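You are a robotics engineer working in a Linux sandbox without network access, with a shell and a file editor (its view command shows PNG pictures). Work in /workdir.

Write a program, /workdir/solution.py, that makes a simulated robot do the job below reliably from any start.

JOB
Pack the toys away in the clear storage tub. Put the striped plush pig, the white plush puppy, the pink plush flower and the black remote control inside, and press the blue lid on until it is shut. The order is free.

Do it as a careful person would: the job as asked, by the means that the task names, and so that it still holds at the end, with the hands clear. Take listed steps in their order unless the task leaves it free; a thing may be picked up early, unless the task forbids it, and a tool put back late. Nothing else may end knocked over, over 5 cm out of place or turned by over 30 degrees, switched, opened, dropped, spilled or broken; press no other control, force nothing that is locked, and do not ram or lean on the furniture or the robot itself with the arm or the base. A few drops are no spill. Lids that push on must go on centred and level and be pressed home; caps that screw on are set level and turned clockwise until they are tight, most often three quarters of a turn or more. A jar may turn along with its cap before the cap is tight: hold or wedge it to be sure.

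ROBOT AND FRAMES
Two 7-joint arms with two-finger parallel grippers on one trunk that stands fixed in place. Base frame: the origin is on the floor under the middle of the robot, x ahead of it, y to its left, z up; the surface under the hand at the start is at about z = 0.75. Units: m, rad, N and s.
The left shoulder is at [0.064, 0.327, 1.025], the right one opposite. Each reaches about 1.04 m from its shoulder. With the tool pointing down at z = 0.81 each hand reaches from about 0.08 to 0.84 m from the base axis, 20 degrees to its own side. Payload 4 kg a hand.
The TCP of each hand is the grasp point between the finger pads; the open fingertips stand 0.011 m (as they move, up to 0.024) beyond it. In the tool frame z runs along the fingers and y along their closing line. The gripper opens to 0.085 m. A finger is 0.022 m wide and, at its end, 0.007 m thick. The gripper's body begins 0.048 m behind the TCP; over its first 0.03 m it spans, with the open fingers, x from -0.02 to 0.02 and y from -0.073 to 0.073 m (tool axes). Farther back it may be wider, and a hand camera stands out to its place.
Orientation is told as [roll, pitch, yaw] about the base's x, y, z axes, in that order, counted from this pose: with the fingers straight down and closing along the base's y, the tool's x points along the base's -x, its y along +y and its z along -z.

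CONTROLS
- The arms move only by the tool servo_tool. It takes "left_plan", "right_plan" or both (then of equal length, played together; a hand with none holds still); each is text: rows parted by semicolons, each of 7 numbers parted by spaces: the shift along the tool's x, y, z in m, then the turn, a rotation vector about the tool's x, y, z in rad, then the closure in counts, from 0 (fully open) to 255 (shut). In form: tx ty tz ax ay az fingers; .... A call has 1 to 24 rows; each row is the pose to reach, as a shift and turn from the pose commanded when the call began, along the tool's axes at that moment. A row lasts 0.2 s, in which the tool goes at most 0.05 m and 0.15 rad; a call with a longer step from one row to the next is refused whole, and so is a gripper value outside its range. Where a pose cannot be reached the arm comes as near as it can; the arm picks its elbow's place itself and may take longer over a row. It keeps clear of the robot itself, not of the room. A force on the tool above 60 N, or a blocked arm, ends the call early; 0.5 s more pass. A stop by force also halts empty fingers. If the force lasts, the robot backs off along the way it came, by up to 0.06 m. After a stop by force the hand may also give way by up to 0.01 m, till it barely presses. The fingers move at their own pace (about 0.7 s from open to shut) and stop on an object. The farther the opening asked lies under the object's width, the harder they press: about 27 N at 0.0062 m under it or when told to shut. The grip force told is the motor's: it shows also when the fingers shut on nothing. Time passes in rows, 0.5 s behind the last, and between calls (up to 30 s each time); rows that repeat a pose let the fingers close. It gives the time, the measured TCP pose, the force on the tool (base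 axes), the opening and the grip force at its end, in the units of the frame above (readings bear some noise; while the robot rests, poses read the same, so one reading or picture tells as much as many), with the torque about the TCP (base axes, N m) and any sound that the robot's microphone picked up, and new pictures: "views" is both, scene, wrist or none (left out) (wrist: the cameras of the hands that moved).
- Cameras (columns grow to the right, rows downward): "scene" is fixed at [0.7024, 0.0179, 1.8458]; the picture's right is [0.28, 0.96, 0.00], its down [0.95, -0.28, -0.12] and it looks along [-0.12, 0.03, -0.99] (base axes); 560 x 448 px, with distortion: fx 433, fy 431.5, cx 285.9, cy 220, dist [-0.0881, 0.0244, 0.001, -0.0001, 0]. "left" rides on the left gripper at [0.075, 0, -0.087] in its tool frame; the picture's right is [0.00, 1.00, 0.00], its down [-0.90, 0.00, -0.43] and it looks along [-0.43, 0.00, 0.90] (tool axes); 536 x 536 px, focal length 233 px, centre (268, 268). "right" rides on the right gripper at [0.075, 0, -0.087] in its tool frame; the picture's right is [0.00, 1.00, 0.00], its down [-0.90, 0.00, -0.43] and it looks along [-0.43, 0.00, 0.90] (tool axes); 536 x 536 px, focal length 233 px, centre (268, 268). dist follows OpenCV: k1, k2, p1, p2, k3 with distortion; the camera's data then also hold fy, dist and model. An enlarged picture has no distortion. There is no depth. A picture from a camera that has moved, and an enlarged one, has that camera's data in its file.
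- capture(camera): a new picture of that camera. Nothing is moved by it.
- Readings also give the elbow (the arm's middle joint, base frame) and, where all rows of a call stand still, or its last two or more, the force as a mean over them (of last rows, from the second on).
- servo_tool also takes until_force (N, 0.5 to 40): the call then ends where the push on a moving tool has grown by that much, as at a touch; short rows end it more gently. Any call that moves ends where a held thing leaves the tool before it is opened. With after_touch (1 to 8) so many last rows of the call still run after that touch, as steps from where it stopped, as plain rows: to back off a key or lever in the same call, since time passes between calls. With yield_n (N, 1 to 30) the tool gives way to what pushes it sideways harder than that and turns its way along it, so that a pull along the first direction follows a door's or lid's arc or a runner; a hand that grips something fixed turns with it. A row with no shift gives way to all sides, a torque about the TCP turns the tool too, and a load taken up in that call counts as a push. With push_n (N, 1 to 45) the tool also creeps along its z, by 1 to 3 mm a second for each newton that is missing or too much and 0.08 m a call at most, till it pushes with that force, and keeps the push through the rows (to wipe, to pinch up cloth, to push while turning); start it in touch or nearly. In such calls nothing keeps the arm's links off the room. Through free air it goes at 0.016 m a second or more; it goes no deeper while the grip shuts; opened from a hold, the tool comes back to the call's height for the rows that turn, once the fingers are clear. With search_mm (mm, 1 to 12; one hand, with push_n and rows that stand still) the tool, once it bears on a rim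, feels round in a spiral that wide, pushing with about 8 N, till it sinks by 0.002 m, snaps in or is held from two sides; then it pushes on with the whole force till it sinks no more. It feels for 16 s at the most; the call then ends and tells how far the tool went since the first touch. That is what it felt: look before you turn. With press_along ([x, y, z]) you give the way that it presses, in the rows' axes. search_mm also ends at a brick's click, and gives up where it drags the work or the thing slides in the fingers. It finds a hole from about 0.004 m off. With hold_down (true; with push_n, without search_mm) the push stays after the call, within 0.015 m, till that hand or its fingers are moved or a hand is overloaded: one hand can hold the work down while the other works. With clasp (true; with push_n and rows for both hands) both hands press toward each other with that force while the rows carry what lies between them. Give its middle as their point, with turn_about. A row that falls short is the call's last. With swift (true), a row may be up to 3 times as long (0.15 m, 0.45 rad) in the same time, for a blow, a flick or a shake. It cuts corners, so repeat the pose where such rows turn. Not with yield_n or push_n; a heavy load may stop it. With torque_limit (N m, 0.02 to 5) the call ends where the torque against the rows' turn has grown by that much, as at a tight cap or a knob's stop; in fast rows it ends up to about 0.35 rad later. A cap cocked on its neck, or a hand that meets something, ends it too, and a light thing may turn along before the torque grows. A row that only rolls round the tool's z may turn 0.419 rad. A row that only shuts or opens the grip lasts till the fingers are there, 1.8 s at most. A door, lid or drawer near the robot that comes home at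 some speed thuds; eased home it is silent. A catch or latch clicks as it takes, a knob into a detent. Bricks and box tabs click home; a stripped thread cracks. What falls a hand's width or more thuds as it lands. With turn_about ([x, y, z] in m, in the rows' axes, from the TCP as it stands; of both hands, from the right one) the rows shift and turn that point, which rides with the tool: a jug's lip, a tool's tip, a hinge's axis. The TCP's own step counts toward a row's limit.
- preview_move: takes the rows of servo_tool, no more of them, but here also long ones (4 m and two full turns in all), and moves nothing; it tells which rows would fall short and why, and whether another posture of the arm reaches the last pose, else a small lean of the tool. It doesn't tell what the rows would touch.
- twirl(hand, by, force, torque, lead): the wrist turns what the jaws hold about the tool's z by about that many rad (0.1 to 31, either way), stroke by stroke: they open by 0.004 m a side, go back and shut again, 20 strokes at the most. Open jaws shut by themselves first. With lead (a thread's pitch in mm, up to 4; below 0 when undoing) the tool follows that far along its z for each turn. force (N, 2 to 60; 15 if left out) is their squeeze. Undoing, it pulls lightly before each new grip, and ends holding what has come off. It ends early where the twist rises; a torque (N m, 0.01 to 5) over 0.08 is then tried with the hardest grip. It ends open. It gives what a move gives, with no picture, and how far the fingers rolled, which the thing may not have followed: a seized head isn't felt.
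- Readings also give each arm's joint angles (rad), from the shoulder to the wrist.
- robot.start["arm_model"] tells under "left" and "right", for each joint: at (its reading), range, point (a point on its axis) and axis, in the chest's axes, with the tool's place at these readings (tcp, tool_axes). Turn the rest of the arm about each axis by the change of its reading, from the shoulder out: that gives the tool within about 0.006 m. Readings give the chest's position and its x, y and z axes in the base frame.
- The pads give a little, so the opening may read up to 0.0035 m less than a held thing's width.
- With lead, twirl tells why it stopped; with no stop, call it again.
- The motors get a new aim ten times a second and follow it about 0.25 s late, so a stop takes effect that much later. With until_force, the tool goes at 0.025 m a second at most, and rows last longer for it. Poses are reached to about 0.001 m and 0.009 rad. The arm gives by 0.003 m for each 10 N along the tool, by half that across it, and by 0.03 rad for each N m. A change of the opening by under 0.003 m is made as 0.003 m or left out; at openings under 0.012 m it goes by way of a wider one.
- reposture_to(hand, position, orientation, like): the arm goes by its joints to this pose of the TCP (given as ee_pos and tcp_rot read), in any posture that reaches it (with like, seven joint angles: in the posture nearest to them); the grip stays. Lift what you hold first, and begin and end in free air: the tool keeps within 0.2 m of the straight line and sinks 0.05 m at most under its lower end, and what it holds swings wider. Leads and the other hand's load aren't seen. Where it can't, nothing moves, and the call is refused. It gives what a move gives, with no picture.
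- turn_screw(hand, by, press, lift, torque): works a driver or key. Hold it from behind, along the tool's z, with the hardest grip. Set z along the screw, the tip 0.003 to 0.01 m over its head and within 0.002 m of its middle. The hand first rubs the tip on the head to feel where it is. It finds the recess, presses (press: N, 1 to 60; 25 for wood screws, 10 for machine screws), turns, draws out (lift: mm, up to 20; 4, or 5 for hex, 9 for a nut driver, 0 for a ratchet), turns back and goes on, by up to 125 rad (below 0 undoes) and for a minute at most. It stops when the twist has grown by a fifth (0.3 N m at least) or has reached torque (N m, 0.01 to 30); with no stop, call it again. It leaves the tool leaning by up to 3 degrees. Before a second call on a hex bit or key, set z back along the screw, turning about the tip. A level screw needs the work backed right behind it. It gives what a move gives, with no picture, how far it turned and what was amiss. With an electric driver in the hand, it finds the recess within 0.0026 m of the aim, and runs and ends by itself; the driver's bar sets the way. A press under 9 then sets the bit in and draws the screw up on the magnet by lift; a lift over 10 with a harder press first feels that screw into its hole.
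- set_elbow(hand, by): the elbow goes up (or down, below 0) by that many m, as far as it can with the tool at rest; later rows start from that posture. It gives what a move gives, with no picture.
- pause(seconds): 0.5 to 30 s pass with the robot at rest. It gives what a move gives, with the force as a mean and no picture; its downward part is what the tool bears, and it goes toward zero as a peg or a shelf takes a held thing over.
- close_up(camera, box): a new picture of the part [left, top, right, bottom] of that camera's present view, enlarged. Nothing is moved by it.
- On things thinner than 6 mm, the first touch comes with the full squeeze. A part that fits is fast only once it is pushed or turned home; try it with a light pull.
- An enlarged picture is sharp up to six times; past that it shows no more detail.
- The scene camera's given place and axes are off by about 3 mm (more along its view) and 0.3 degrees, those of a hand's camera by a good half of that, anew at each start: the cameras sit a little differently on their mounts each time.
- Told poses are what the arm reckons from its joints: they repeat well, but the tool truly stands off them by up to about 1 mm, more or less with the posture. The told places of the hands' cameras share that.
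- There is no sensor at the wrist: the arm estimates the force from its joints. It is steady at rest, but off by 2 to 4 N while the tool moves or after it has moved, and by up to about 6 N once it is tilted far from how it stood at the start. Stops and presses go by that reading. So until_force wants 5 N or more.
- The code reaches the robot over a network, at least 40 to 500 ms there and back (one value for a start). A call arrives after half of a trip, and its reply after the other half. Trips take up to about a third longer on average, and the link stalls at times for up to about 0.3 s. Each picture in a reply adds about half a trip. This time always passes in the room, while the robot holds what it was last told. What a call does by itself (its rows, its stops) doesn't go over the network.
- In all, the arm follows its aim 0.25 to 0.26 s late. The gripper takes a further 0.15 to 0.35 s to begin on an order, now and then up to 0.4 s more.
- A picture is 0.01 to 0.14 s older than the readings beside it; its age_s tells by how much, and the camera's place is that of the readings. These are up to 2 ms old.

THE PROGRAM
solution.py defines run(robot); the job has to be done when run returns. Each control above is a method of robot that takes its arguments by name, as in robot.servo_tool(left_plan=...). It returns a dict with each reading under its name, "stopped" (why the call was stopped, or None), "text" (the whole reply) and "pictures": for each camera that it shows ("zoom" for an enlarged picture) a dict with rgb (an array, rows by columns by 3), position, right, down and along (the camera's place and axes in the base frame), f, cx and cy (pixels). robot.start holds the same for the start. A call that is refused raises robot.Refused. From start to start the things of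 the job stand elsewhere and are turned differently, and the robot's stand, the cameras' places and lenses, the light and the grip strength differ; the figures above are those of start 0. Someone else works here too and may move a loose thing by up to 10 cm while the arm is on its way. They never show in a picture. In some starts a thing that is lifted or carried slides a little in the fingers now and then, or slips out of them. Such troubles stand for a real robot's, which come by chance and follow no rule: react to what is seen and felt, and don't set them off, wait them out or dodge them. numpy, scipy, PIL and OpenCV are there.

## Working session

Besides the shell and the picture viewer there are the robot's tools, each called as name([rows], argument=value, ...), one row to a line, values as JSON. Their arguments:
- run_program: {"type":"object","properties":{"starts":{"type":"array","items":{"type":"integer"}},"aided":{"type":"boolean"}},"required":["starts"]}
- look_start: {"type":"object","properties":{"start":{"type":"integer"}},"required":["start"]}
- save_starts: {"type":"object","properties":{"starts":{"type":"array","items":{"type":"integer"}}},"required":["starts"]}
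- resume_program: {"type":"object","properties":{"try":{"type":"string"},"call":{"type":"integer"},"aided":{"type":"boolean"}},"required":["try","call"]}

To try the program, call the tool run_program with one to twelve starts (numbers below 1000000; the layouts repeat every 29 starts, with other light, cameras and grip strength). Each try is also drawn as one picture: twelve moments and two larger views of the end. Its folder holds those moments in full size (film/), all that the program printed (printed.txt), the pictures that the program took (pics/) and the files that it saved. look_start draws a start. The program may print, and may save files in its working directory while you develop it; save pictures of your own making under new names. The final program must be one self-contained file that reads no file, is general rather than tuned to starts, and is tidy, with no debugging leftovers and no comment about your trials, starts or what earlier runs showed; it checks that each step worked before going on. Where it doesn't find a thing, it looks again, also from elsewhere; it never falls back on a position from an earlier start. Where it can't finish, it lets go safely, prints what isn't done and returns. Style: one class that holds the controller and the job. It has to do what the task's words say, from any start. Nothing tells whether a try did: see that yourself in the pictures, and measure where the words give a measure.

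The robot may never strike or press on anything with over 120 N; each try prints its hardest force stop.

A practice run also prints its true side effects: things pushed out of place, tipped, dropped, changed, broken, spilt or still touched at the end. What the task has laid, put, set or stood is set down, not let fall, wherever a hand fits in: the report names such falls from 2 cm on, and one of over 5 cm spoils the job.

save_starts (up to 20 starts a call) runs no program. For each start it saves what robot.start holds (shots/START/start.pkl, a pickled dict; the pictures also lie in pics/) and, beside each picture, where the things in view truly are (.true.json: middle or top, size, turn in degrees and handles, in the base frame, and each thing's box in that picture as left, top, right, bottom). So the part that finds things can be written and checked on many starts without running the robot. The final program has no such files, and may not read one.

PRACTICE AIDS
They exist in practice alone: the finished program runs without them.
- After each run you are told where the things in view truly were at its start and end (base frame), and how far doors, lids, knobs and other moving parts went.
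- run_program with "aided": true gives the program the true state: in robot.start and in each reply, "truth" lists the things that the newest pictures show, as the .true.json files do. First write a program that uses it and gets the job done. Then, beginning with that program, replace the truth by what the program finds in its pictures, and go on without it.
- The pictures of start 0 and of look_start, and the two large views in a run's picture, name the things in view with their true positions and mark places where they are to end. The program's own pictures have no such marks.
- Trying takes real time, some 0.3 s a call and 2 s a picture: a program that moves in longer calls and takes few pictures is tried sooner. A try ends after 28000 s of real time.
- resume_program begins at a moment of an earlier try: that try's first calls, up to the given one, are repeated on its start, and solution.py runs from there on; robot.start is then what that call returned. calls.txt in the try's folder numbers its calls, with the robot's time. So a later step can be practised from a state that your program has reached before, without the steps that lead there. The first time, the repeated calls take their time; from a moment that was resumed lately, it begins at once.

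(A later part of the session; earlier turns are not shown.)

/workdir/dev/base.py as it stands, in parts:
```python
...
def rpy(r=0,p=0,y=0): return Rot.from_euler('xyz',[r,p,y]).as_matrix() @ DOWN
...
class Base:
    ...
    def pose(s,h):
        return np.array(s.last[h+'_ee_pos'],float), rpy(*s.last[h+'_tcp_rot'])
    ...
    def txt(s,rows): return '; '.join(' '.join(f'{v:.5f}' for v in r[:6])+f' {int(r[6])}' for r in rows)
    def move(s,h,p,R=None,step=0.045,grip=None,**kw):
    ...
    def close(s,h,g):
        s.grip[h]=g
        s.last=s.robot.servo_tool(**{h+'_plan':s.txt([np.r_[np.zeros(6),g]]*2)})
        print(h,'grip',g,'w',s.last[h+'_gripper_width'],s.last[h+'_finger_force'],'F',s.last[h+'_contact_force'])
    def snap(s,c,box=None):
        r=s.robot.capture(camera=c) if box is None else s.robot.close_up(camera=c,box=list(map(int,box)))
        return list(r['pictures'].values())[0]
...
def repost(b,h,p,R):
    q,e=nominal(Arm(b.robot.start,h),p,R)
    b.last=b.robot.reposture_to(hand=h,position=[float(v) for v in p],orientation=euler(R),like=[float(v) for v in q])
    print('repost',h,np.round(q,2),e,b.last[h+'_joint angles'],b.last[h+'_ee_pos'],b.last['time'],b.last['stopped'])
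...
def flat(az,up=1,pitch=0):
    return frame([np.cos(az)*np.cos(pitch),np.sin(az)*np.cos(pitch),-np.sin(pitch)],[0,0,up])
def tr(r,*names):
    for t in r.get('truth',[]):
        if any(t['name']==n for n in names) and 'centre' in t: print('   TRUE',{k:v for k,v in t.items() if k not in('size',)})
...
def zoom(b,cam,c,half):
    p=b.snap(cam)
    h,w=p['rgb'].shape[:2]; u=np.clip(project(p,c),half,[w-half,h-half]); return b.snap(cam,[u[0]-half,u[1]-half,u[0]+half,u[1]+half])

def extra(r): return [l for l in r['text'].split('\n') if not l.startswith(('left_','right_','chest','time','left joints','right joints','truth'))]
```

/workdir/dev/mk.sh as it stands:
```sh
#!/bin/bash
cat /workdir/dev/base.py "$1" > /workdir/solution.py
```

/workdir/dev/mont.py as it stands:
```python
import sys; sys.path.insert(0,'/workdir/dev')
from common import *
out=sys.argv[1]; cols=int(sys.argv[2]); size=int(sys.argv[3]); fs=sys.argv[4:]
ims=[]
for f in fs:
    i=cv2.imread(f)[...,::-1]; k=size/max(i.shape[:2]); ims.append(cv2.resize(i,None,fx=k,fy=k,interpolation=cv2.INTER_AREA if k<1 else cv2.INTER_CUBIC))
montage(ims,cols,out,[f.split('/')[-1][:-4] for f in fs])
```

View /workdir/v/a.png

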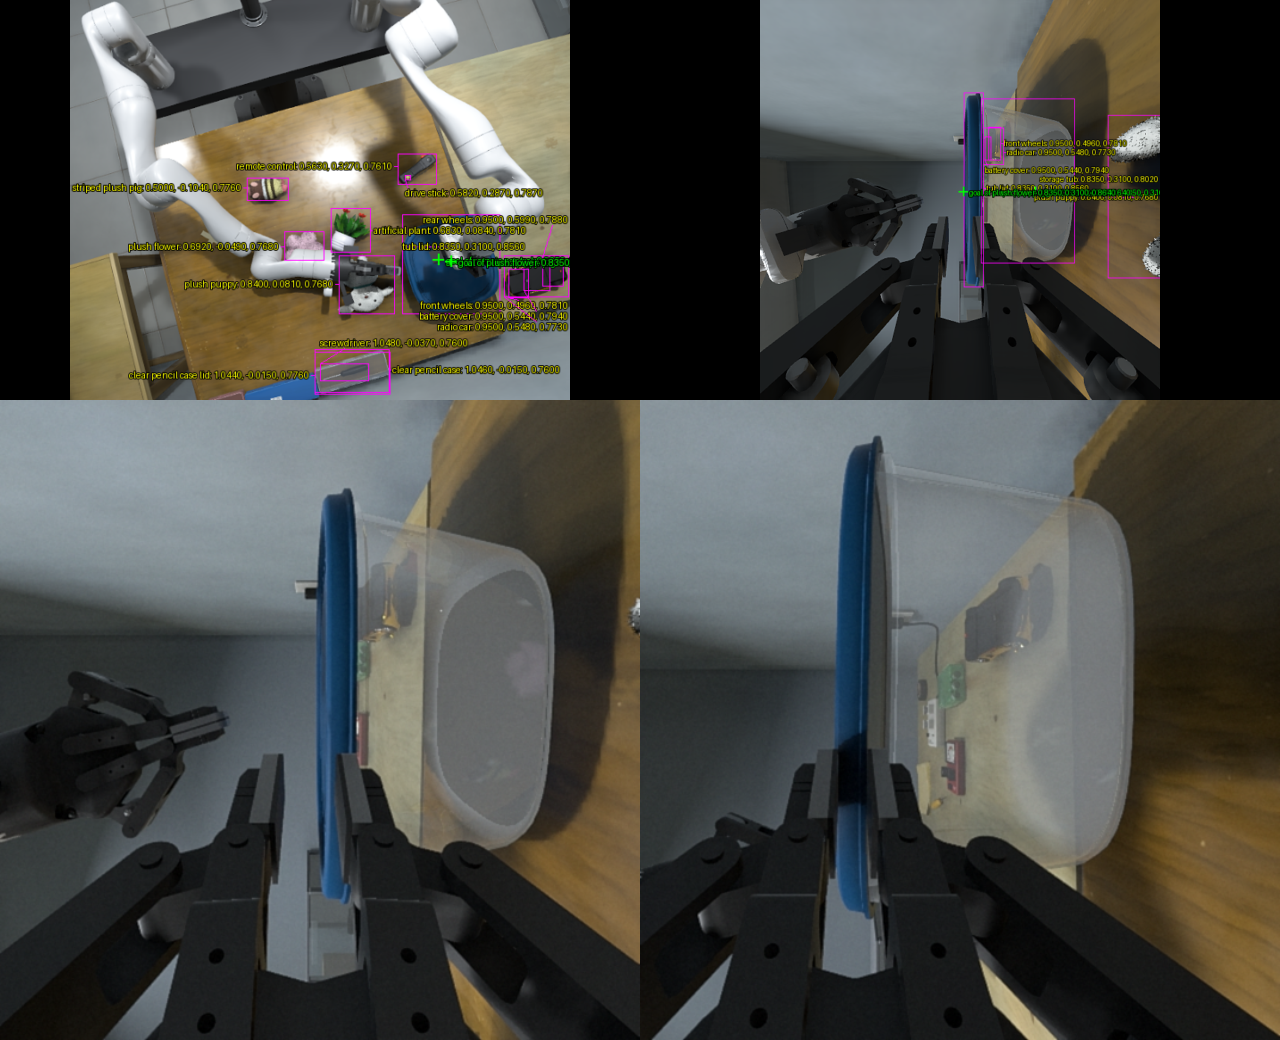

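```bash
cd /workdir; python3 -c "
import cv2,glob,numpy as np
out=[]
for r in ('011','014','015','008'):
    f=cv2.imread(f'runs/{r}_start0/film.png')[600:].astype(int)
    g=((f[...,1]>200)&(f[...,0]<120)&(f[...,2]<120))
    for x0,x1 in ((0,640),(640,1280)):
        ys,xs=np.nonzero(g[:,x0:x1])
        if len(ys)==0: continue
        c=f[max(0,ys.min()-8):ys.max()+8,x0+max(0,xs.min()-8):x0+xs.max()+8].astype(np.uint8)
        c=cv2.resize(c,None,fx=5,fy=5,interpolation=cv2.INTER_CUBIC)[:260,:1400]
        out.append(np.pad(c,((0,4),(0,1400-c.shape[1]),(0,0))))
cv2.imwrite('v/a.png',np.vstack(out))"
```

```text
(no output)
```

View /workdir/v/a.png

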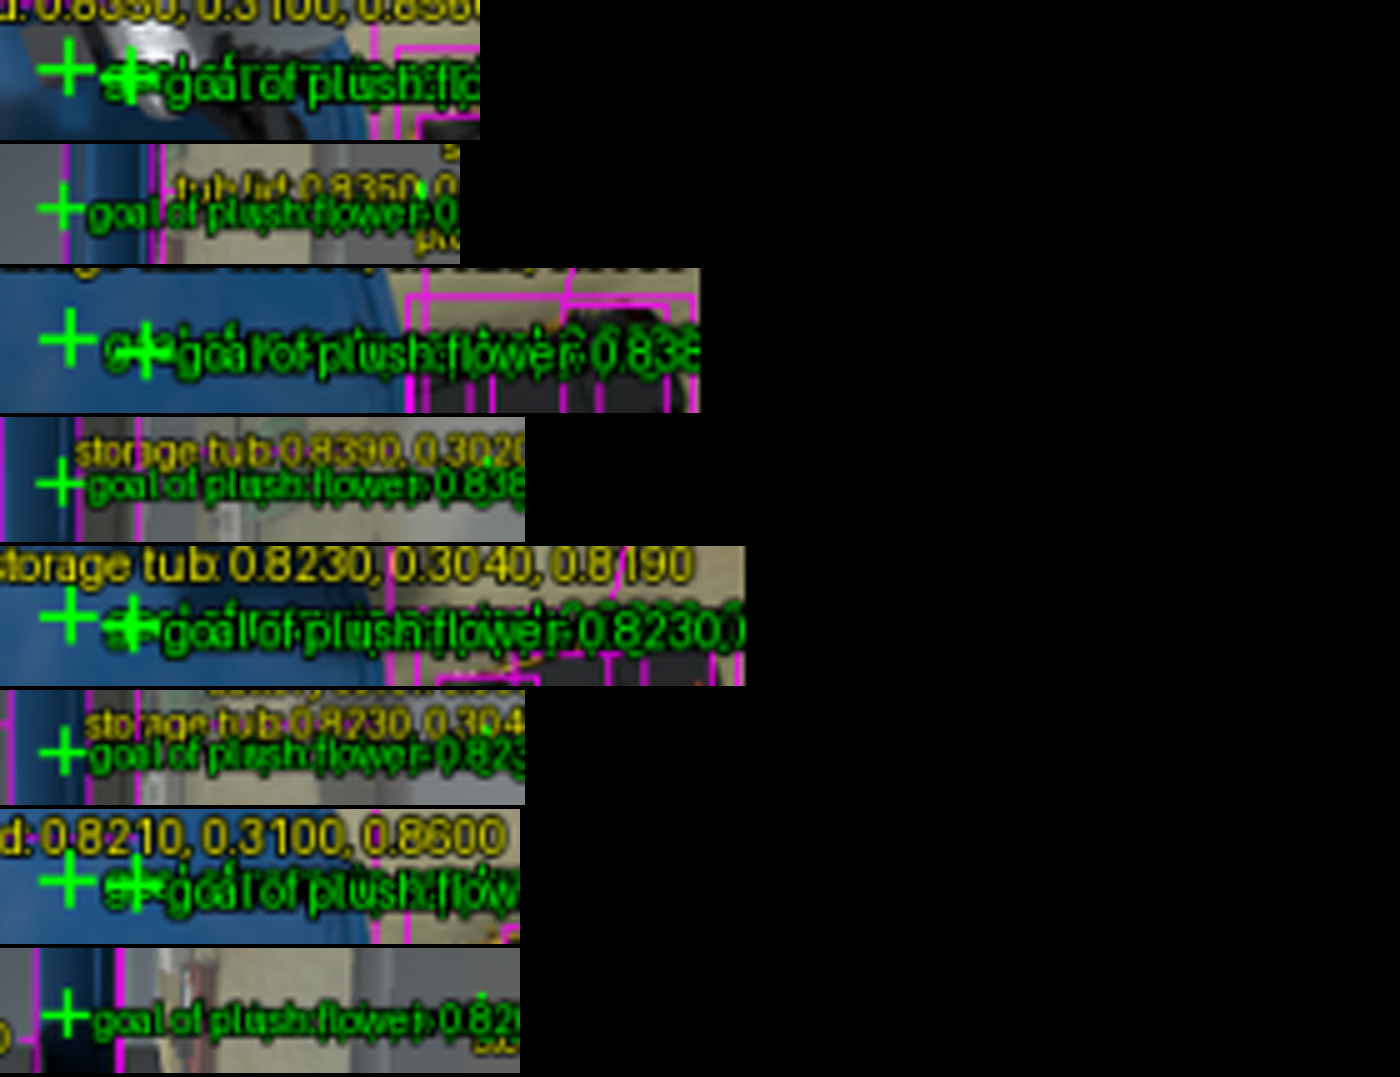

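```bash
cd /workdir/dev; cat > e9.py <<'E'
def run(robot):
    b=Base(robot); b.grip['right']=255; b.grip['left']=0
    b.last=robot.pause(seconds=0.5)
    p,F=b.pose('right')
    Z=Rot.from_euler('z',1.1,degrees=True).as_matrix(); c=np.array([0.822,0.31,p[2]])
    p=np.array([0.82,0.311,p[2]])+Z@(p-c); F=Z@F
    b.move('right',p,F)
    tr(robot.capture(camera='scene'),'tub lid','storage tub')
    b.move('right',p-[0,0,0.008],F,step=0.002)
    tr(robot.capture(camera='scene'),'tub lid','storage tub')
    b.move('right',p-[0,0,0.003],F,grip=195)
    tr(robot.capture(camera='scene'),'tub lid','storage tub')
    b.last=robot.servo_tool(right_plan='0 0 -0.1 0 0 0 195',swift=True); print(extra(b.last))
    tr(robot.capture(camera='scene'),'tub lid','storage tub')
    zoom(b,'right',[0.82,0.21,0.856],80)
    b.move('left',[0.6,0.36,0.96],rpy(0,-1.25,0)@Rot.from_euler('z',-1.57).as_matrix())
    R=rpy(0,-0.3,0)@Rot.from_euler('z',-1.57).as_matrix()
    b.move('left',[0.815,0.31,0.92],R,grip=255)
    b.move('left',[0.815,0.31,0.894],R)
    for k in range(22):
        b.last=robot.servo_tool(left_plan=b.txt([np.r_[R.T@[0,0,-0.001 if k<16 else -0.004],0,0,0,255]]*3))
        print(b.last['left_ee_pos'],b.last['left_contact_force'],extra(b.last))
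    tr(robot.capture(camera='scene'),'tub lid','storage tub')
    zoom(b,'right',[0.82,0.21,0.856],80)
E
./mk.sh e9.py
```

```text
(no output)
```

resume_program(try="runs/008_start0", call=38, aided=true)

```text
start 0: the program ran to its end; ended at 99 s after 39 calls; force stops 0; side effects: tub/cap is still touched; picture: runs/016_start0/film.png
truly, at the start (base frame, m): remote control middle [0.563, 0.327, 0.761], turned -70.0 degrees; storage tub top [0.82, 0.31, 0.753], turned -90.0 degrees; striped plush pig middle [0.5, -0.104, 0.776]; storage tub middle [0.82, 0.31, 0.802], turned -90.0 degrees; plush puppy middle [0.84, 0.081, 0.768]; plush flower middle [0.692, -0.049, 0.768]; drive stick middle [0.582, 0.287, 0.787], turned to -0.0 degrees (shut 0.0, open 25.0); light button middle [0.533, 0.354, 0.764], slid to -0.0 (shut 0.0, open 0.003); artificial plant middle [0.683, 0.084, 0.781], turned -129.0 degrees
truly, at the end (base frame, m): remote control middle [0.563, 0.327, 0.761], turned -70.0 degrees; storage tub top [0.823, 0.309, 0.753], turned -90.0 degrees; striped plush pig middle [0.5, -0.104, 0.776]; storage tub middle [0.823, 0.309, 0.802], turned -90.0 degrees; plush puppy middle [0.84, 0.081, 0.768]; plush flower middle [0.692, -0.049, 0.768]; tub lid middle [0.821, 0.305, 0.854], turned -90.0 degrees; artificial plant middle [0.683, 0.084, 0.781], turned -129.0 degrees; front wheels middle [0.95, 0.496, 0.781], turned to 6.0 degrees (shut 0.0, open 360.0); drive stick middle [0.582, 0.287, 0.787], turned to -0.0 degrees (shut 0.0, open 25.0); battery cover middle [0.95, 0.544, 0.794], turned -90.0 degrees; radio car middle [0.95, 0.548, 0.773], turned -90.0 degrees; clear pencil case lid middle [1.044, -0.015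, 0.776], turned to -0.0 degrees (shut 0.0, open 115.0); screwdriver middle [1.048, -0.037, 0.76], turned -90.0 degrees; clear pencil case middle [1.046, -0.015, 0.76], turned -91.0 degrees; rear wheels middle [0.95, 0.599, 0.788], turned to 0.0 degrees (shut 0.0, open 360.0)
truly, parts that move: drive stick turns from 0 (shut) to 25 (open) degrees: -0 at the start, -0 to -0 on the way, -0 at the end; light button slides from 0 (shut) to 3 (open) mm: -0 at the start, -0 to -0 on the way, -0 at the end; pink box lid turns from 0 (shut) to 115 (open) degrees: -0 at the start, -0 to -0 on the way, -0 at the end; blue pencil case lid turns from 0 (shut) to 115 (open) degrees: -0 at the start, -0 to -0 on the way, -0 at the end; clear pencil case lid turns from 0 (shut) to 115 (open) degrees: -0 at the start, -0 to -0 on the way, -0 at the end; front wheels turns from 0 (shut) to 360 (open) degrees: 6 at the start, 6 to 6 on the way, 6 at the end; rear wheels turns from 0 (shut) to 360 (open) degrees: 0 at the start, 0 to 0 on the way, 0 at the end
: 1, 'foot_top_z': [0.867, 0.883]}
right to [0.8148 0.1783 0.867 ] at [0.8147 0.1782 0.8672] ang err 0.003 F [3.9, 0.9, -1.0] w 0.0112 t 58.3 []
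   TRUE {'name': 'storage tub', 'centre': [0.82, 0.31, 0.802], 'yaw': -90.0, 'tilt': 0, 'foot_top_z': [0.75, 0.854]}
   TRUE {'name': 'tub lid', 'centre': [0.819, 0.311, 0.867], 'yaw': -90.0, 'tilt': 1, 'foot_top_z': [0.859, 0.875]}
right to [0.8148 0.1783 0.872 ] at [0.8148 0.1781 0.8723] ang err 0.008 F [4.1, -0.3, -0.9] w 0.0204 t 59.9 []
   TRUE {'name': 'storage tub', 'centre': [0.82, 0.31, 0.802], 'yaw': -90.0, 'tilt': 0, 'foot_top_z': [0.75, 0.854]}
   TRUE {'name': 'tub lid', 'centre': [0.819, 0.311, 0.861], 'yaw': -90.0, 'tilt': 4, 'foot_top_z': [0.848, 0.875]}
[]
   TRUE {'name': 'storage tub', 'centre': [0.82, 0.309, 0.802], 'yaw': -90.0, 'tilt': 0, 'foot_top_z': [0.75, 0.854]}
   TRUE {'name': 'tub lid', 'centre': [0.818, 0.305, 0.854], 'yaw': -90.0, 'tilt': 0, 'foot_top_z': [0.849, 0.86]}
left to [0.6  0.36 0.96] at [0.6007 0.3593 0.9606] ang err 0.004 F [0.2, 0.5, -0.2] w 0.0852 t 63.9 []
left to [0.815 0.31  0.92 ] at [0.815  0.3106 0.919 ] ang err 0.005 F [-0.4, 0.2, -0.9] w 0.0 t 69.1 []
left to [0.815 0.31  0.894] at [0.8155 0.3097 0.8964] ang err 0.006 F [-0.1, 0.1, 1.5] w 0.0 t 70.0 []
[0.8153, 0.3109, 0.8929] [-0.8, -0.1, -0.6] []
[0.8151, 0.3107, 0.8917] [-0.5, -0.3, -0.5] []
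[0.815, 0.3107, 0.8906] [-0.4, -0.3, -0.5] []
[0.8149, 0.3108, 0.8895] [0.2, -0.5, 0.1] []
[0.8148, 0.311, 0.8885] [-0.1, 0.2, 0.0] []
[0.8151, 0.3108, 0.8877] [-0.1, 0.1, -0.5] []
[0.8149, 0.3108, 0.8866] [-0.1, -0.9, -0.2] []
[0.8151, 0.3108, 0.8854] [0.3, -0.1, -0.3] []
[0.815, 0.311, 0.8844] [0.5, -0.6, 0.2] []
[0.8149, 0.3109, 0.8834] [0.6, 0.3, -0.4] []
[0.8149, 0.3108, 0.8822] [0.4, 1.1, -0.1] []
[0.8148, 0.3109, 0.8813] [-0.6, -0.1, -0.3] []
[0.8149, 0.3109, 0.8812] [0.0, 0.1, 0.9] []
[0.8149, 0.3109, 0.8812] [0.5, 0.1, 1.8] []
[0.8149, 0.3109, 0.8812] [-0.4, 0.1, 3.0] []
[0.8149, 0.3109, 0.8812] [-0.8, 0.1, 4.1] []
[0.815, 0.3109, 0.8811] [-2.7, 0.3, 8.1] []
[0.8159, 0.3108, 0.8808] [-4.6, 0.5, 12.0] []
[0.816, 0.3108, 0.8807] [-5.3, 0.2, 15.8] []
[0.8168, 0.3106, 0.881] [-6.7, 0.1, 20.2] []
[0.8169, 0.3106, 0.8809] [-6.5, 0.8, 23.8] []
[0.8174, 0.3105, 0.8807] [-8.6, 0.8, 27.7] []
   TRUE {'name': 'storage tub', 'centre': [0.822, 0.309, 0.802], 'yaw': -90.0, 'tilt': 0, 'foot_top_z': [0.75, 0.854]}
   TRUE {'name': 'tub lid', 'centre': [0.821, 0.305, 0.854], 'yaw': -90.0, 'tilt': 0, 'foot_top_z': [0.849, 0.86]}
```

```bash
cd /workdir/dev; cat > e9.py <<'E'
def run(robot):
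    b=Base(robot); b.grip['right']=195; b.grip['left']=255
    b.last=robot.pause(seconds=0.5)
    p,R=b.pose('left'); b.last=robot.servo_tool(left_plan=b.txt([np.r_[R.T@[0,0,0.045],0,0,0,255]]))
    b.move('left',[0.72,0.39,1.0],R)
    c=np.array([0.821,0.305,0.8545])
    F=flat(np.radians(70),-1); d=F[:,2]; g=c+[-0.01,-0.116,0]-d*0.020
    b.move('right',g-d*0.04,F,grip=170)
    b.move('right',g,F,step=0.005)
    b.close('right',255)
    for k in (0.01,0.03):
        b.move('right',g+[0,0,k],F,step=0.003)
        tr(robot.capture(camera='scene'),'tub lid','storage tub')
E
./mk.sh e9.py; head -c 700 ../runs/016_start0/printed.txt; cat ../runs/016_start0/calls.txt | tail -40 | tr '\n' ';'; python3 mont.py ../v/b.png 2 700 ../runs/016_start0/pics/*zoom.png
```

```text
right to [0.8148 0.1783 0.875 ] at [0.8157 0.179  0.8747] ang err 0.002 F [4.9, -0.9, -2.1] w 0.0112 t 56.6 []
   TRUE {'name': 'storage tub', 'centre': [0.82, 0.31, 0.802], 'yaw': -90.0, 'tilt': 0, 'foot_top_z': [0.75, 0.854]}
   TRUE {'name': 'tub lid', 'centre': [0.82, 0.311, 0.875], 'yaw': -90.0, 'tilt': 1, 'foot_top_z': [0.867, 0.883]}
right to [0.8148 0.1783 0.867 ] at [0.8147 0.1782 0.8672] ang err 0.003 F [3.9, 0.9, -1.0] w 0.0112 t 58.3 []
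   TRUE {'name': 'storage tub', 'centre': [0.82, 0.31, 0.802], 'yaw': -90.0, 'tilt': 0, 'foot_top_z': [0.75, 0.854]}
   TRUE {'name': 'tub lid', 'centre': [0.819, 0.311, 0.867], 'yaw': -90.0, 'tilt': 1, 'foot_top_z': [0.859, 0.875]}
right to [0.8138 54.6 s capture;39 55.8 s pause;40 56.6 s servo_tool;41 56.8 s capture;42 58.3 s servo_tool;43 58.4 s capture;44 59.9 s servo_tool;45 60.0 s capture;46 62.0 s servo_tool;47 62.1 s capture;48 62.3 s capture;49 62.5 s close_up;50 63.9 s servo_tool;51 69.1 s servo_tool;52 70.0 s servo_tool;53 72.0 s servo_tool;54 73.2 s servo_tool;55 74.4 s servo_tool;56 75.7 s servo_tool;57 76.9 s servo_tool;58 78.2 s servo_tool;59 79.4 s servo_tool;60 80.7 s servo_tool;61 81.9 s servo_tool;62 83.2 s servo_tool;63 84.4 s servo_tool;64 85.6 s servo_tool;65 86.9 s servo_tool;66 88.1 s servo_tool;67 89.4 s servo_tool;68 90.6 s servo_tool;69 91.9 s servo_tool;70 93.1 s servo_tool;71 94.4 s servo_tool;72 95.6 s servo_tool;73 96.8 s servo_tool;74 98.1 s servo_tool;75 98.2 s capture;76 98.5 s capture;77 98.7 s close_up;
```

resume_program(try="runs/016_start0", call=77, aided=true)

```text
start 0: the program ran to its end; ended at 115 s after 10 calls; force stops 0; side effects: tub was pushed out of place; tub/cap is still touched; picture: runs/017_start0/film.png
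truly, at the start (base frame, m): remote control middle [0.563, 0.327, 0.761], turned -70.0 degrees; storage tub top [0.82, 0.31, 0.753], turned -90.0 degrees; striped plush pig middle [0.5, -0.104, 0.776]; storage tub middle [0.82, 0.31, 0.802], turned -90.0 degrees; plush puppy middle [0.84, 0.081, 0.768]; plush flower middle [0.692, -0.049, 0.768]; drive stick middle [0.582, 0.287, 0.787], turned to -0.0 degrees (shut 0.0, open 25.0); light button middle [0.533, 0.354, 0.764], slid to -0.0 (shut 0.0, open 0.003); artificial plant middle [0.683, 0.084, 0.781], turned -129.0 degrees
truly, at the end (base frame, m): remote control middle [0.563, 0.327, 0.761], turned -70.0 degrees; storage tub top [0.823, 0.29, 0.767], turned -89.0 degrees; striped plush pig middle [0.5, -0.104, 0.776]; storage tub middle [0.822, 0.298, 0.816], turned -89.0 degrees; plush puppy middle [0.84, 0.081, 0.768]; plush flower middle [0.692, -0.049, 0.768]; tub lid middle [0.82, 0.303, 0.868], turned -89.0 degrees; artificial plant middle [0.683, 0.084, 0.781], turned -129.0 degrees; drive stick middle [0.582, 0.287, 0.787], turned to -0.0 degrees (shut 0.0, open 25.0); clear pencil case lid middle [1.044, -0.015, 0.776], turned to -0.0 degrees (shut 0.0, open 115.0); clear pencil case middle [1.046, -0.015, 0.76], turned -91.0 degrees; screwdriver middle [1.048, -0.037, 0.76], turned -90.0 degrees; front wheels middle [0.95, 0.496, 0.781], turned to 6.0 degrees (shut 0.0, open 360.0); battery cover middle [0.95, 0.544, 0.794], turned -90.0 degrees; radio car middle [0.95, 0.548, 0.773], turned -90.0 degrees; rear wheels middle [0.95, 0.599, 0.788], turned to 0.0 degrees (shut 0.0, open 360.0)
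truly, parts that move: drive stick turns from 0 (shut) to 25 (open) degrees: -0 at the start, -0 to -0 on the way, -0 at the end; light button slides from 0 (shut) to 3 (open) mm: -0 at the start, -0 to -0 on the way, -0 at the end; clear pencil case lid turns from 0 (shut) to 115 (open) degrees: -0 at the start, -0 to -0 on the way, -0 at the end; front wheels turns from 0 (shut) to 360 (open) degrees: 6 at the start, 6 to 6 on the way, 6 at the end; rear wheels turns from 0 (shut) to 360 (open) degrees: 0 at the start, 0 to 0 on the way, 0 at the end; blue pencil case lid turns from 0 (shut) to 115 (open) degrees: -0 at the start, -0 to -0 on the way, -0 at the end
left to [0.72 0.39 1.  ] at [0.72   0.3896 0.9959] ang err 0.005 F [-0.5, -0.7, -0.2] w 0.0 t 103.7 []
right to [0.7905 0.1326 0.8545] at [0.7915 0.1311 0.8545] ang err 0.006 F [3.9, 0.0, -1.4] w 0.0279 t 106.0 []
right to [0.8042 0.1702 0.8545] at [0.8033 0.171  0.8544] ang err 0.007 F [4.3, -1.3, -1.0] w 0.0279 t 108.7 []
right grip 255 w 0.0108 26.1 F [4.1, -1.5, -1.1]
right to [0.8042 0.1702 0.8645] at [0.8039 0.1708 0.8644] ang err 0.008 F [5.4, 0.6, -3.1] w 0.0112 t 112.0 []
   TRUE {'name': 'storage tub', 'centre': [0.823, 0.306, 0.807], 'yaw': -90.0, 'tilt': 3, 'foot_top_z': [0.748, 0.867]}
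   TRUE {'name': 'tub lid', 'centre': [0.82, 0.305, 0.859], 'yaw': -90.0, 'tilt': 3, 'foot_top_z': [0.846, 0.873]}
right to [0.8042 0.1702 0.8845] at [0.8049 0.1701 0.8852] ang err 0.003 F [5.4, 0.4, -5.5] w 0.0108 t 114.3 []
   TRUE {'name': 'storage tub', 'centre': [0.822, 0.298, 0.816], 'yaw': -89.0, 'tilt': 9, 'foot_top_z': [0.746, 0.885]}
   TRUE {'name': 'tub lid', 'centre': [0.82, 0.303, 0.868], 'yaw': -89.0, 'tilt': 9, 'foot_top_z': [0.843, 0.893]}
```

```bash
cd /workdir/dev; cat > e9.py <<'E'
def run(robot):
    b=Base(robot); b.grip['right']=195; b.grip['left']=255
    b.last=robot.pause(seconds=0.5)
    p,R=b.pose('left')
    if p[0]>0.75:
        b.last=robot.servo_tool(left_plan=b.txt([np.r_[R.T@[0,0,0.045],0,0,0,255]]))
        b.move('left',[0.72,0.39,1.0],R)
    r=robot.capture(camera='scene'); c=np.array([t for t in r['truth'] if t['name']=='tub lid'][0]['centre'])
    F=flat(np.radians(70),-1); d=F[:,2]; g=c+[-0.01,-0.116,0]-d*0.020
    b.move('right',g-d*0.04,F,grip=170)
    b.move('right',g,F,step=0.005)
    b.close('right',255)
    for k in (0.015,):
        b.move('right',g+[0,0,k],F,step=0.003)
        tr(robot.capture(camera='scene'),'tub lid','storage tub')
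E
./mk.sh e9.py
```

```text
(no output)
```

resume_program(try="runs/016_start0", call=47, aided=true)

```text
start 0: the program ran to its end; ended at 71 s after 7 calls; force stops 0; side effects: tub/cap is still touched; picture: runs/018_start0/film.png
truly, at the start (base frame, m): remote control middle [0.563, 0.327, 0.761], turned -70.0 degrees; storage tub top [0.82, 0.31, 0.753], turned -90.0 degrees; striped plush pig middle [0.5, -0.104, 0.776]; storage tub middle [0.82, 0.31, 0.802], turned -90.0 degrees; plush puppy middle [0.84, 0.081, 0.768]; plush flower middle [0.692, -0.049, 0.768]; drive stick middle [0.582, 0.287, 0.787], turned to -0.0 degrees (shut 0.0, open 25.0); light button middle [0.533, 0.354, 0.764], slid to -0.0 (shut 0.0, open 0.003); artificial plant middle [0.683, 0.084, 0.781], turned -129.0 degrees
truly, at the end (base frame, m): remote control middle [0.563, 0.327, 0.761], turned -70.0 degrees; storage tub top [0.82, 0.309, 0.753], turned -90.0 degrees; striped plush pig middle [0.5, -0.104, 0.776]; storage tub middle [0.82, 0.309, 0.802], turned -90.0 degrees; plush puppy middle [0.84, 0.081, 0.768]; plush flower middle [0.692, -0.049, 0.768]; tub lid middle [0.818, 0.305, 0.868], turned -90.0 degrees; drive stick middle [0.582, 0.287, 0.787], turned to -0.0 degrees (shut 0.0, open 25.0); artificial plant middle [0.683, 0.084, 0.781], turned -129.0 degrees; clear pencil case lid middle [1.044, -0.015, 0.776], turned to -0.0 degrees (shut 0.0, open 115.0); clear pencil case middle [1.046, -0.015, 0.76], turned -91.0 degrees; screwdriver middle [1.048, -0.037, 0.76], turned -90.0 degrees; front wheels middle [0.95, 0.496, 0.781], turned to 6.0 degrees (shut 0.0, open 360.0); battery cover middle [0.95, 0.544, 0.794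], turned -90.0 degrees; radio car middle [0.95, 0.548, 0.773], turned -90.0 degrees; rear wheels middle [0.95, 0.599, 0.788], turned to 0.0 degrees (shut 0.0, open 360.0)
truly, parts that move: drive stick turns from 0 (shut) to 25 (open) degrees: -0 at the start, -0 to -0 on the way, -0 at the end; light button slides from 0 (shut) to 3 (open) mm: -0 at the start, -0 to -0 on the way, -0 at the end; clear pencil case lid turns from 0 (shut) to 115 (open) degrees: -0 at the start, -0 to -0 on the way, -0 at the end; front wheels turns from 0 (shut) to 360 (open) degrees: 6 at the start, 6 to 6 on the way, 6 at the end; rear wheels turns from 0 (shut) to 360 (open) degrees: 0 at the start, 0 to 0 on the way, 0 at the end
right to [0.7875 0.1326 0.854 ] at [0.788  0.1311 0.8548] ang err 0.007 F [3.9, -1.5, -2.4] w 0.0279 t 65.3 []
right to [0.8012 0.1702 0.854 ] at [0.8008 0.1704 0.8528] ang err 0.006 F [3.7, -0.7, -0.4] w 0.0279 t 67.8 []
right grip 255 w 0.0108 27.5 F [3.8, -1.2, -1.5]
right to [0.8012 0.1702 0.869 ] at [0.8014 0.1705 0.8682] ang err 0.005 F [5.0, -0.1, -3.9] w 0.0108 t 71.0 []
   TRUE {'name': 'storage tub', 'centre': [0.82, 0.309, 0.802], 'yaw': -90.0, 'tilt': 0, 'foot_top_z': [0.75, 0.854]}
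   TRUE {'name': 'tub lid', 'centre': [0.818, 0.305, 0.868], 'yaw': -90.0, 'tilt': 0, 'foot_top_z': [0.861, 0.875]}
```

```bash
cd /workdir/dev; cat > e10.py <<'E'
def tilt(yaw,t,az):
    return Rot.from_rotvec(-t*np.array([-np.sin(az),np.cos(az),0])).as_matrix()@rpy(0,0,yaw)
def run(robot):
    b=Base(robot)
    repost(b,'left',[0.4,0.3,1.05],rpy(0,0,np.pi/2))
    repost(b,'right',[0.35,-0.45,1.1],rpy(0,0,-np.pi/2))
    for name,c,yaw,t,z in (('striped plush pig',[0.5,-0.104],np.radians(75),0,0.775),('plush flower',[0.692,-0.049],np.radians(70),0.25,0.772),('plush puppy',[0.80,0.083],np.radians(180),0.4,0.772)):
        R=tilt(yaw,t,np.arctan2(c[1]-0.33,c[0]-0.06)); g=np.r_[c,z]
        repost(b,'left',g-R[:,2]*0.16,R)
        zoom(b,'scene',g,40)
        zoom(b,'left',g,90)
        b.move('left',g-R[:,2]*0.07,R,grip=0)
        b.move('left',g,R,step=0.01,until_force=8)
        b.snap('left')
        for k in (100,150,200,255): b.close('left',k)
        b.snap('left')
        b.move('left',g+[0,0,0.1],R,step=0.02)
        b.snap('left')
        tr(robot.capture(camera='scene'),name)
        b.move('left',g+[0,0,0.003],R,step=0.02)
        b.close('left',0)
        b.move('left',g-R[:,2]*0.16,R)
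        tr(robot.capture(camera='scene'),name)
E
./mk.sh e10.py
```

```text
(no output)
```

run_program(starts=[0], aided=true)

```text
start 0: the program ran to its end; ended at 87 s after 62 calls; force stops 0; side effects: none; picture: runs/019_start0/film.png
truly, at the start (base frame, m): remote control middle [0.563, 0.327, 0.761], turned -70.0 degrees; storage tub top [0.82, 0.31, 0.753], turned -90.0 degrees; striped plush pig middle [0.5, -0.104, 0.776]; storage tub middle [0.82, 0.31, 0.802], turned -90.0 degrees; plush puppy middle [0.84, 0.081, 0.768]; plush flower middle [0.692, -0.049, 0.768]; drive stick middle [0.582, 0.287, 0.787], turned to -0.0 degrees (shut 0.0, open 25.0); light button middle [0.533, 0.354, 0.764], slid to -0.0 (shut 0.0, open 0.003); artificial plant middle [0.683, 0.084, 0.781], turned -129.0 degrees
truly, at the end (base frame, m): remote control middle [0.563, 0.327, 0.761], turned -70.0 degrees; storage tub top [0.82, 0.31, 0.753], turned -90.0 degrees; striped plush pig middle [0.501, -0.105, 0.776]; storage tub middle [0.82, 0.31, 0.802], turned -90.0 degrees; plush puppy middle [0.846, 0.07, 0.768]; plush flower middle [0.703, -0.057, 0.768]; artificial plant middle [0.683, 0.084, 0.781], turned -129.0 degrees; clear pencil case lid middle [1.044, -0.015, 0.776], turned to -0.0 degrees (shut 0.0, open 115.0); screwdriver middle [1.048, -0.037, 0.76], turned -90.0 degrees; clear pencil case middle [1.046, -0.015, 0.76], turned -91.0 degrees; tub lid middle [0.8, -0.31, 0.755], turned -90.0 degrees
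truly, parts that move: drive stick turns from 0 (shut) to 25 (open) degrees: -0 at the start, -0 to -0 on the way, -0 at the end; light button slides from 0 (shut) to 3 (open) mm: -0 at the start, -0 to -0 on the way, -0 at the end; clear pencil case lid turns from 0 (shut) to 115 (open) degrees: -0 at the start, -0 to -0 on the way, -0 at the end; blue pencil case lid turns from 0 (shut) to 115 (open) degrees: -0 at the start, -0 to -0 on the way, -0 at the end; front wheels turns from 0 (shut) to 360 (open) degrees: 6 at the start, 6 to 6 on the way, 6 at the end
, -0.0284, 0.9271] 35.1 None
left to [ 0.6771 -0.0401  0.8398] at [ 0.6773 -0.0401  0.8401] ang err 0.000 F [-1.1, -0.1, 0.9] w 0.0852 t 37.4 []
left to [ 0.692 -0.049  0.772] at [ 0.6916 -0.0498  0.7712] ang err 0.000 F [-0.5, -1.0, 0.8] w 0.0852 t 41.6 []
left grip 100 w 0.0508 4.7 F [0.4, 0.5, 5.4]
left grip 150 w 0.0324 2.8 F [27.3, -0.5, 33.4]
left grip 200 w 0.0216 15.8 F [0.2, 0.8, 7.9]
left grip 255 w 0.0164 26.4 F [-1.2, 1.0, 8.9]
left to [ 0.692 -0.049  0.872] at [ 0.6914 -0.0481  0.8631] ang err 0.017 F [0.1, -0.5, -1.2] w 0.0156 t 51.6 []
   TRUE {'name': 'plush flower', 'centre': [0.7, -0.052, 0.844], 'corners': [[0.735, -0.014, 0.843], [0.708, -0.004, 0.833], [0.665, -0.09, 0.849], [0.698, -0.106, 0.848]], 'top_z': 0.868}
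left to [ 0.692 -0.049  0.775] at [ 0.6935 -0.0508  0.782 ] ang err 0.012 F [-3.1, 0.5, 9.5] w 0.016 t 53.7 []
left grip 0 w 0.0852 0.1 F [1.2, -0.8, 0.2]
left to [ 0.6581 -0.0286  0.927 ] at [ 0.6575 -0.0271  0.9156] ang err 0.014 F [0.4, 0.4, 0.0] w 0.0852 t 58.8 []
   TRUE {'name': 'plush flower', 'centre': [0.703, -0.057, 0.768], 'corners': [[0.759, -0.07, 0.769], [0.719, -0.003, 0.769], [0.653, -0.07, 0.768], [0.701, -0.111, 0.766]], 'top_z': 0.786}
repost left [ 0.36  0.8   0.07  1.13 -0.08  0.81 -0.27] 2.640037626416557e-05 [0.356, 0.806, 0.077, 1.126, -0.082, 0.815, -0.272] [0.7408, 0.1027, 0.9197] 64.8 None
left to [0.7741 0.0916 0.8365] at [0.7741 0.0918 0.8358] ang err 0.002 F [0.1, 0.2, -1.0] w 0.0852 t 67.1 []
left to [0.8   0.083 0.772] at [0.8009 0.0826 0.7725] ang err 0.011 F [-0.1, 0.3, -0.4] w 0.0852 t 70.7 []
left grip 100 w 0.0508 1.9 F [0.0, -0.2, 2.4]
left grip 150 w 0.0341 4.8 F [-0.1, 2.6, 4.3]
left grip 200 w 0.0212 10.4 F [0.6, 1.3, 4.1]
left grip 255 w 0.0144 26.0 F [0.3, 2.3, 3.9]
left to [0.8   0.083 0.872] at [0.7998 0.0833 0.869 ] ang err 0.006 F [0.1, -0.8, -0.2] w 0.014 t 80.5 []
   TRUE {'name': 'plush puppy', 'centre': [0.844, 0.071, 0.843], 'corners': [[0.881, 0.022, 0.837], [0.881, 0.122, 0.836], [0.762, 0.09, 0.852], [0.768, 0.058, 0.855]], 'top_z': 0.875}
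left to [0.8   0.083 0.775] at [0.8004 0.082  0.7789] ang err 0.010 F [-0.2, 0.9, 2.9] w 0.014 t 82.6 []
left grip 0 w 0.0852 0.0 F [0.2, 0.8, 0.0]
left to [0.7409 0.1027 0.9194] at [0.7408 0.1022 0.9205] ang err 0.002 F [-0.5, 0.3, 0.4] w 0.0852 t 86.2 []
   TRUE {'name': 'plush puppy', 'centre': [0.846, 0.07, 0.768], 'corners': [[0.9, 0.098, 0.777], [0.774, 0.109, 0.761], [0.767, 0.058, 0.76], [0.885, 0.022, 0.776]], 'top_z': 0.794}
```

```bash
cd /workdir; cut -c1-230 runs/019_start0/printed.txt | head -28; python3 dev/mont.py v/b.png 6 320 $(ls runs/019_start0/pics/*{zoom,left}.png | grep -v 000_ | sort)
```

```text
repost left [ 0.17  0.09  0.09  1.75 -0.01  1.3   1.5 ] 2.0139744086757324e-06 [0.225, 0.086, 0.157, 1.758, -0.016, 1.297, 1.506] [0.3998, 0.2998, 1.05] 6.0 None
repost right [-0.41  0.   -0.01  1.68  0.    1.46  1.97] 4.879674058732923e-06 [-0.372, 0.003, 0.03, 1.682, -0.003, 1.457, 1.974] [0.3497, -0.4504, 1.1003] 8.5 None
repost left [ 0.87  0.83  0.22  0.95 -0.16  1.37  1.15] 9.612317771595001e-06 [0.852, 0.831, 0.18, 0.949, -0.131, 1.374, 1.124] [0.4998, -0.1042, 0.9352] 11.5 None
left to [ 0.5   -0.104  0.845] at [ 0.5004 -0.1042  0.8454] ang err 0.007 F [-0.2, 0.8, 0.3] w 0.0852 t 13.7 []
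left to [ 0.5   -0.104  0.775] at [ 0.4997 -0.1036  0.7736] ang err 0.005 F [0.9, 0.5, -0.3] w 0.0852 t 17.1 []
left grip 100 w 0.0501 0.5 F [0.8, 0.5, 0.0]
left grip 150 w 0.0364 3.1 F [0.7, 0.4, 0.7]
left grip 200 w 0.0212 12.9 F [0.1, -0.2, 1.7]
left grip 255 w 0.016 24.8 F [0.9, -0.1, 1.7]
left to [ 0.5   -0.104  0.875] at [ 0.4996 -0.1036  0.8736] ang err 0.004 F [-0.1, 0.4, -1.2] w 0.0156 t 26.1 []
   TRUE {'name': 'striped plush pig', 'centre': [0.5, -0.104, 0.871], 'corners': [[0.52, -0.055, 0.862], [0.496, -0.047, 0.863], [0.475, -0.143, 0.873], [0.507, -0.152, 0.88]], 'top_z': 0.902}
left to [ 0.5   -0.104  0.778] at [ 0.5002 -0.1042  0.7784] ang err 0.006 F [-0.3, 0.8, 1.1] w 0.0156 t 28.9 []
left grip 0 w 0.0852 0.0 F [-0.9, -0.4, -1.1]
left to [ 0.5   -0.104  0.935] at [ 0.5006 -0.1032  0.936 ] ang err 0.004 F [-0.3, -0.7, -0.3] w 0.0852 t 32.4 []
   TRUE {'name': 'striped plush pig', 'centre': [0.501, -0.105, 0.776], 'corners': [[0.528, -0.073, 0.777], [0.5, -0.049, 0.768], [0.476, -0.14, 0.777], [0.504, -0.154, 0.785]], 'top_z': 0.804}
repost left [ 0.6   0.85  0.14  0.97 -0.13  1.08  1.45] 6.62918529874956e-05 [0.588, 0.848, 0.124, 0.967, -0.115, 1.082, 1.442] [0.658, -0.0284, 0.9271] 35.1 None
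left to [ 0.6771 -0.0401  0.8398] at [ 0.6773 -0.0401  0.8401] ang err 0.000 F [-1.1, -0.1, 0.9] w 0.0852 t 37.4 []
left to [ 0.692 -0.049  0.772] at [ 0.6916 -0.0498  0.7712] ang err 0.000 F [-0.5, -1.0, 0.8] w 0.0852 t 41.6 []
left grip 100 w 0.0508 4.7 F [0.4, 0.5, 5.4]
left grip 150 w 0.0324 2.8 F [27.3, -0.5, 33.4]
left grip 200 w 0.0216 15.8 F [0.2, 0.8, 7.9]
left grip 255 w 0.0164 26.4 F [-1.2, 1.0, 8.9]
left to [ 0.692 -0.049  0.872] at [ 0.6914 -0.0481  0.8631] ang err 0.017 F [0.1, -0.5, -1.2] w 0.0156 t 51.6 []
   TRUE {'name': 'plush flower', 'centre': [0.7, -0.052, 0.844], 'corners': [[0.735, -0.014, 0.843], [0.708, -0.004, 0.833], [0.665, -0.09, 0.849], [0.698, -0.106, 0.848]], 'top_z': 0.868}
left to [ 0.692 -0.049  0.775] at [ 0.6935 -0.0508  0.782 ] ang err 0.012 F [-3.1, 0.5, 9.5] w 0.016 t 53.7 []
left grip 0 w 0.0852 0.1 F [1.2, -0.8, 0.2]
left to [ 0.6581 -0.0286  0.927 ] at [ 0.6575 -0.0271  0.9156] ang err 0.014 F [0.4, 0.4, 0.0] w 0.0852 t 58.8 []
   TRUE {'name': 'plush flower', 'centre': [0.703, -0.057, 0.768], 'corners': [[0.759, -0.07, 0.769], [0.719, -0.003, 0.769], [0.653, -0.07, 0.768], [0.701, -0.111, 0.766]], 'top_z': 0.786}
```

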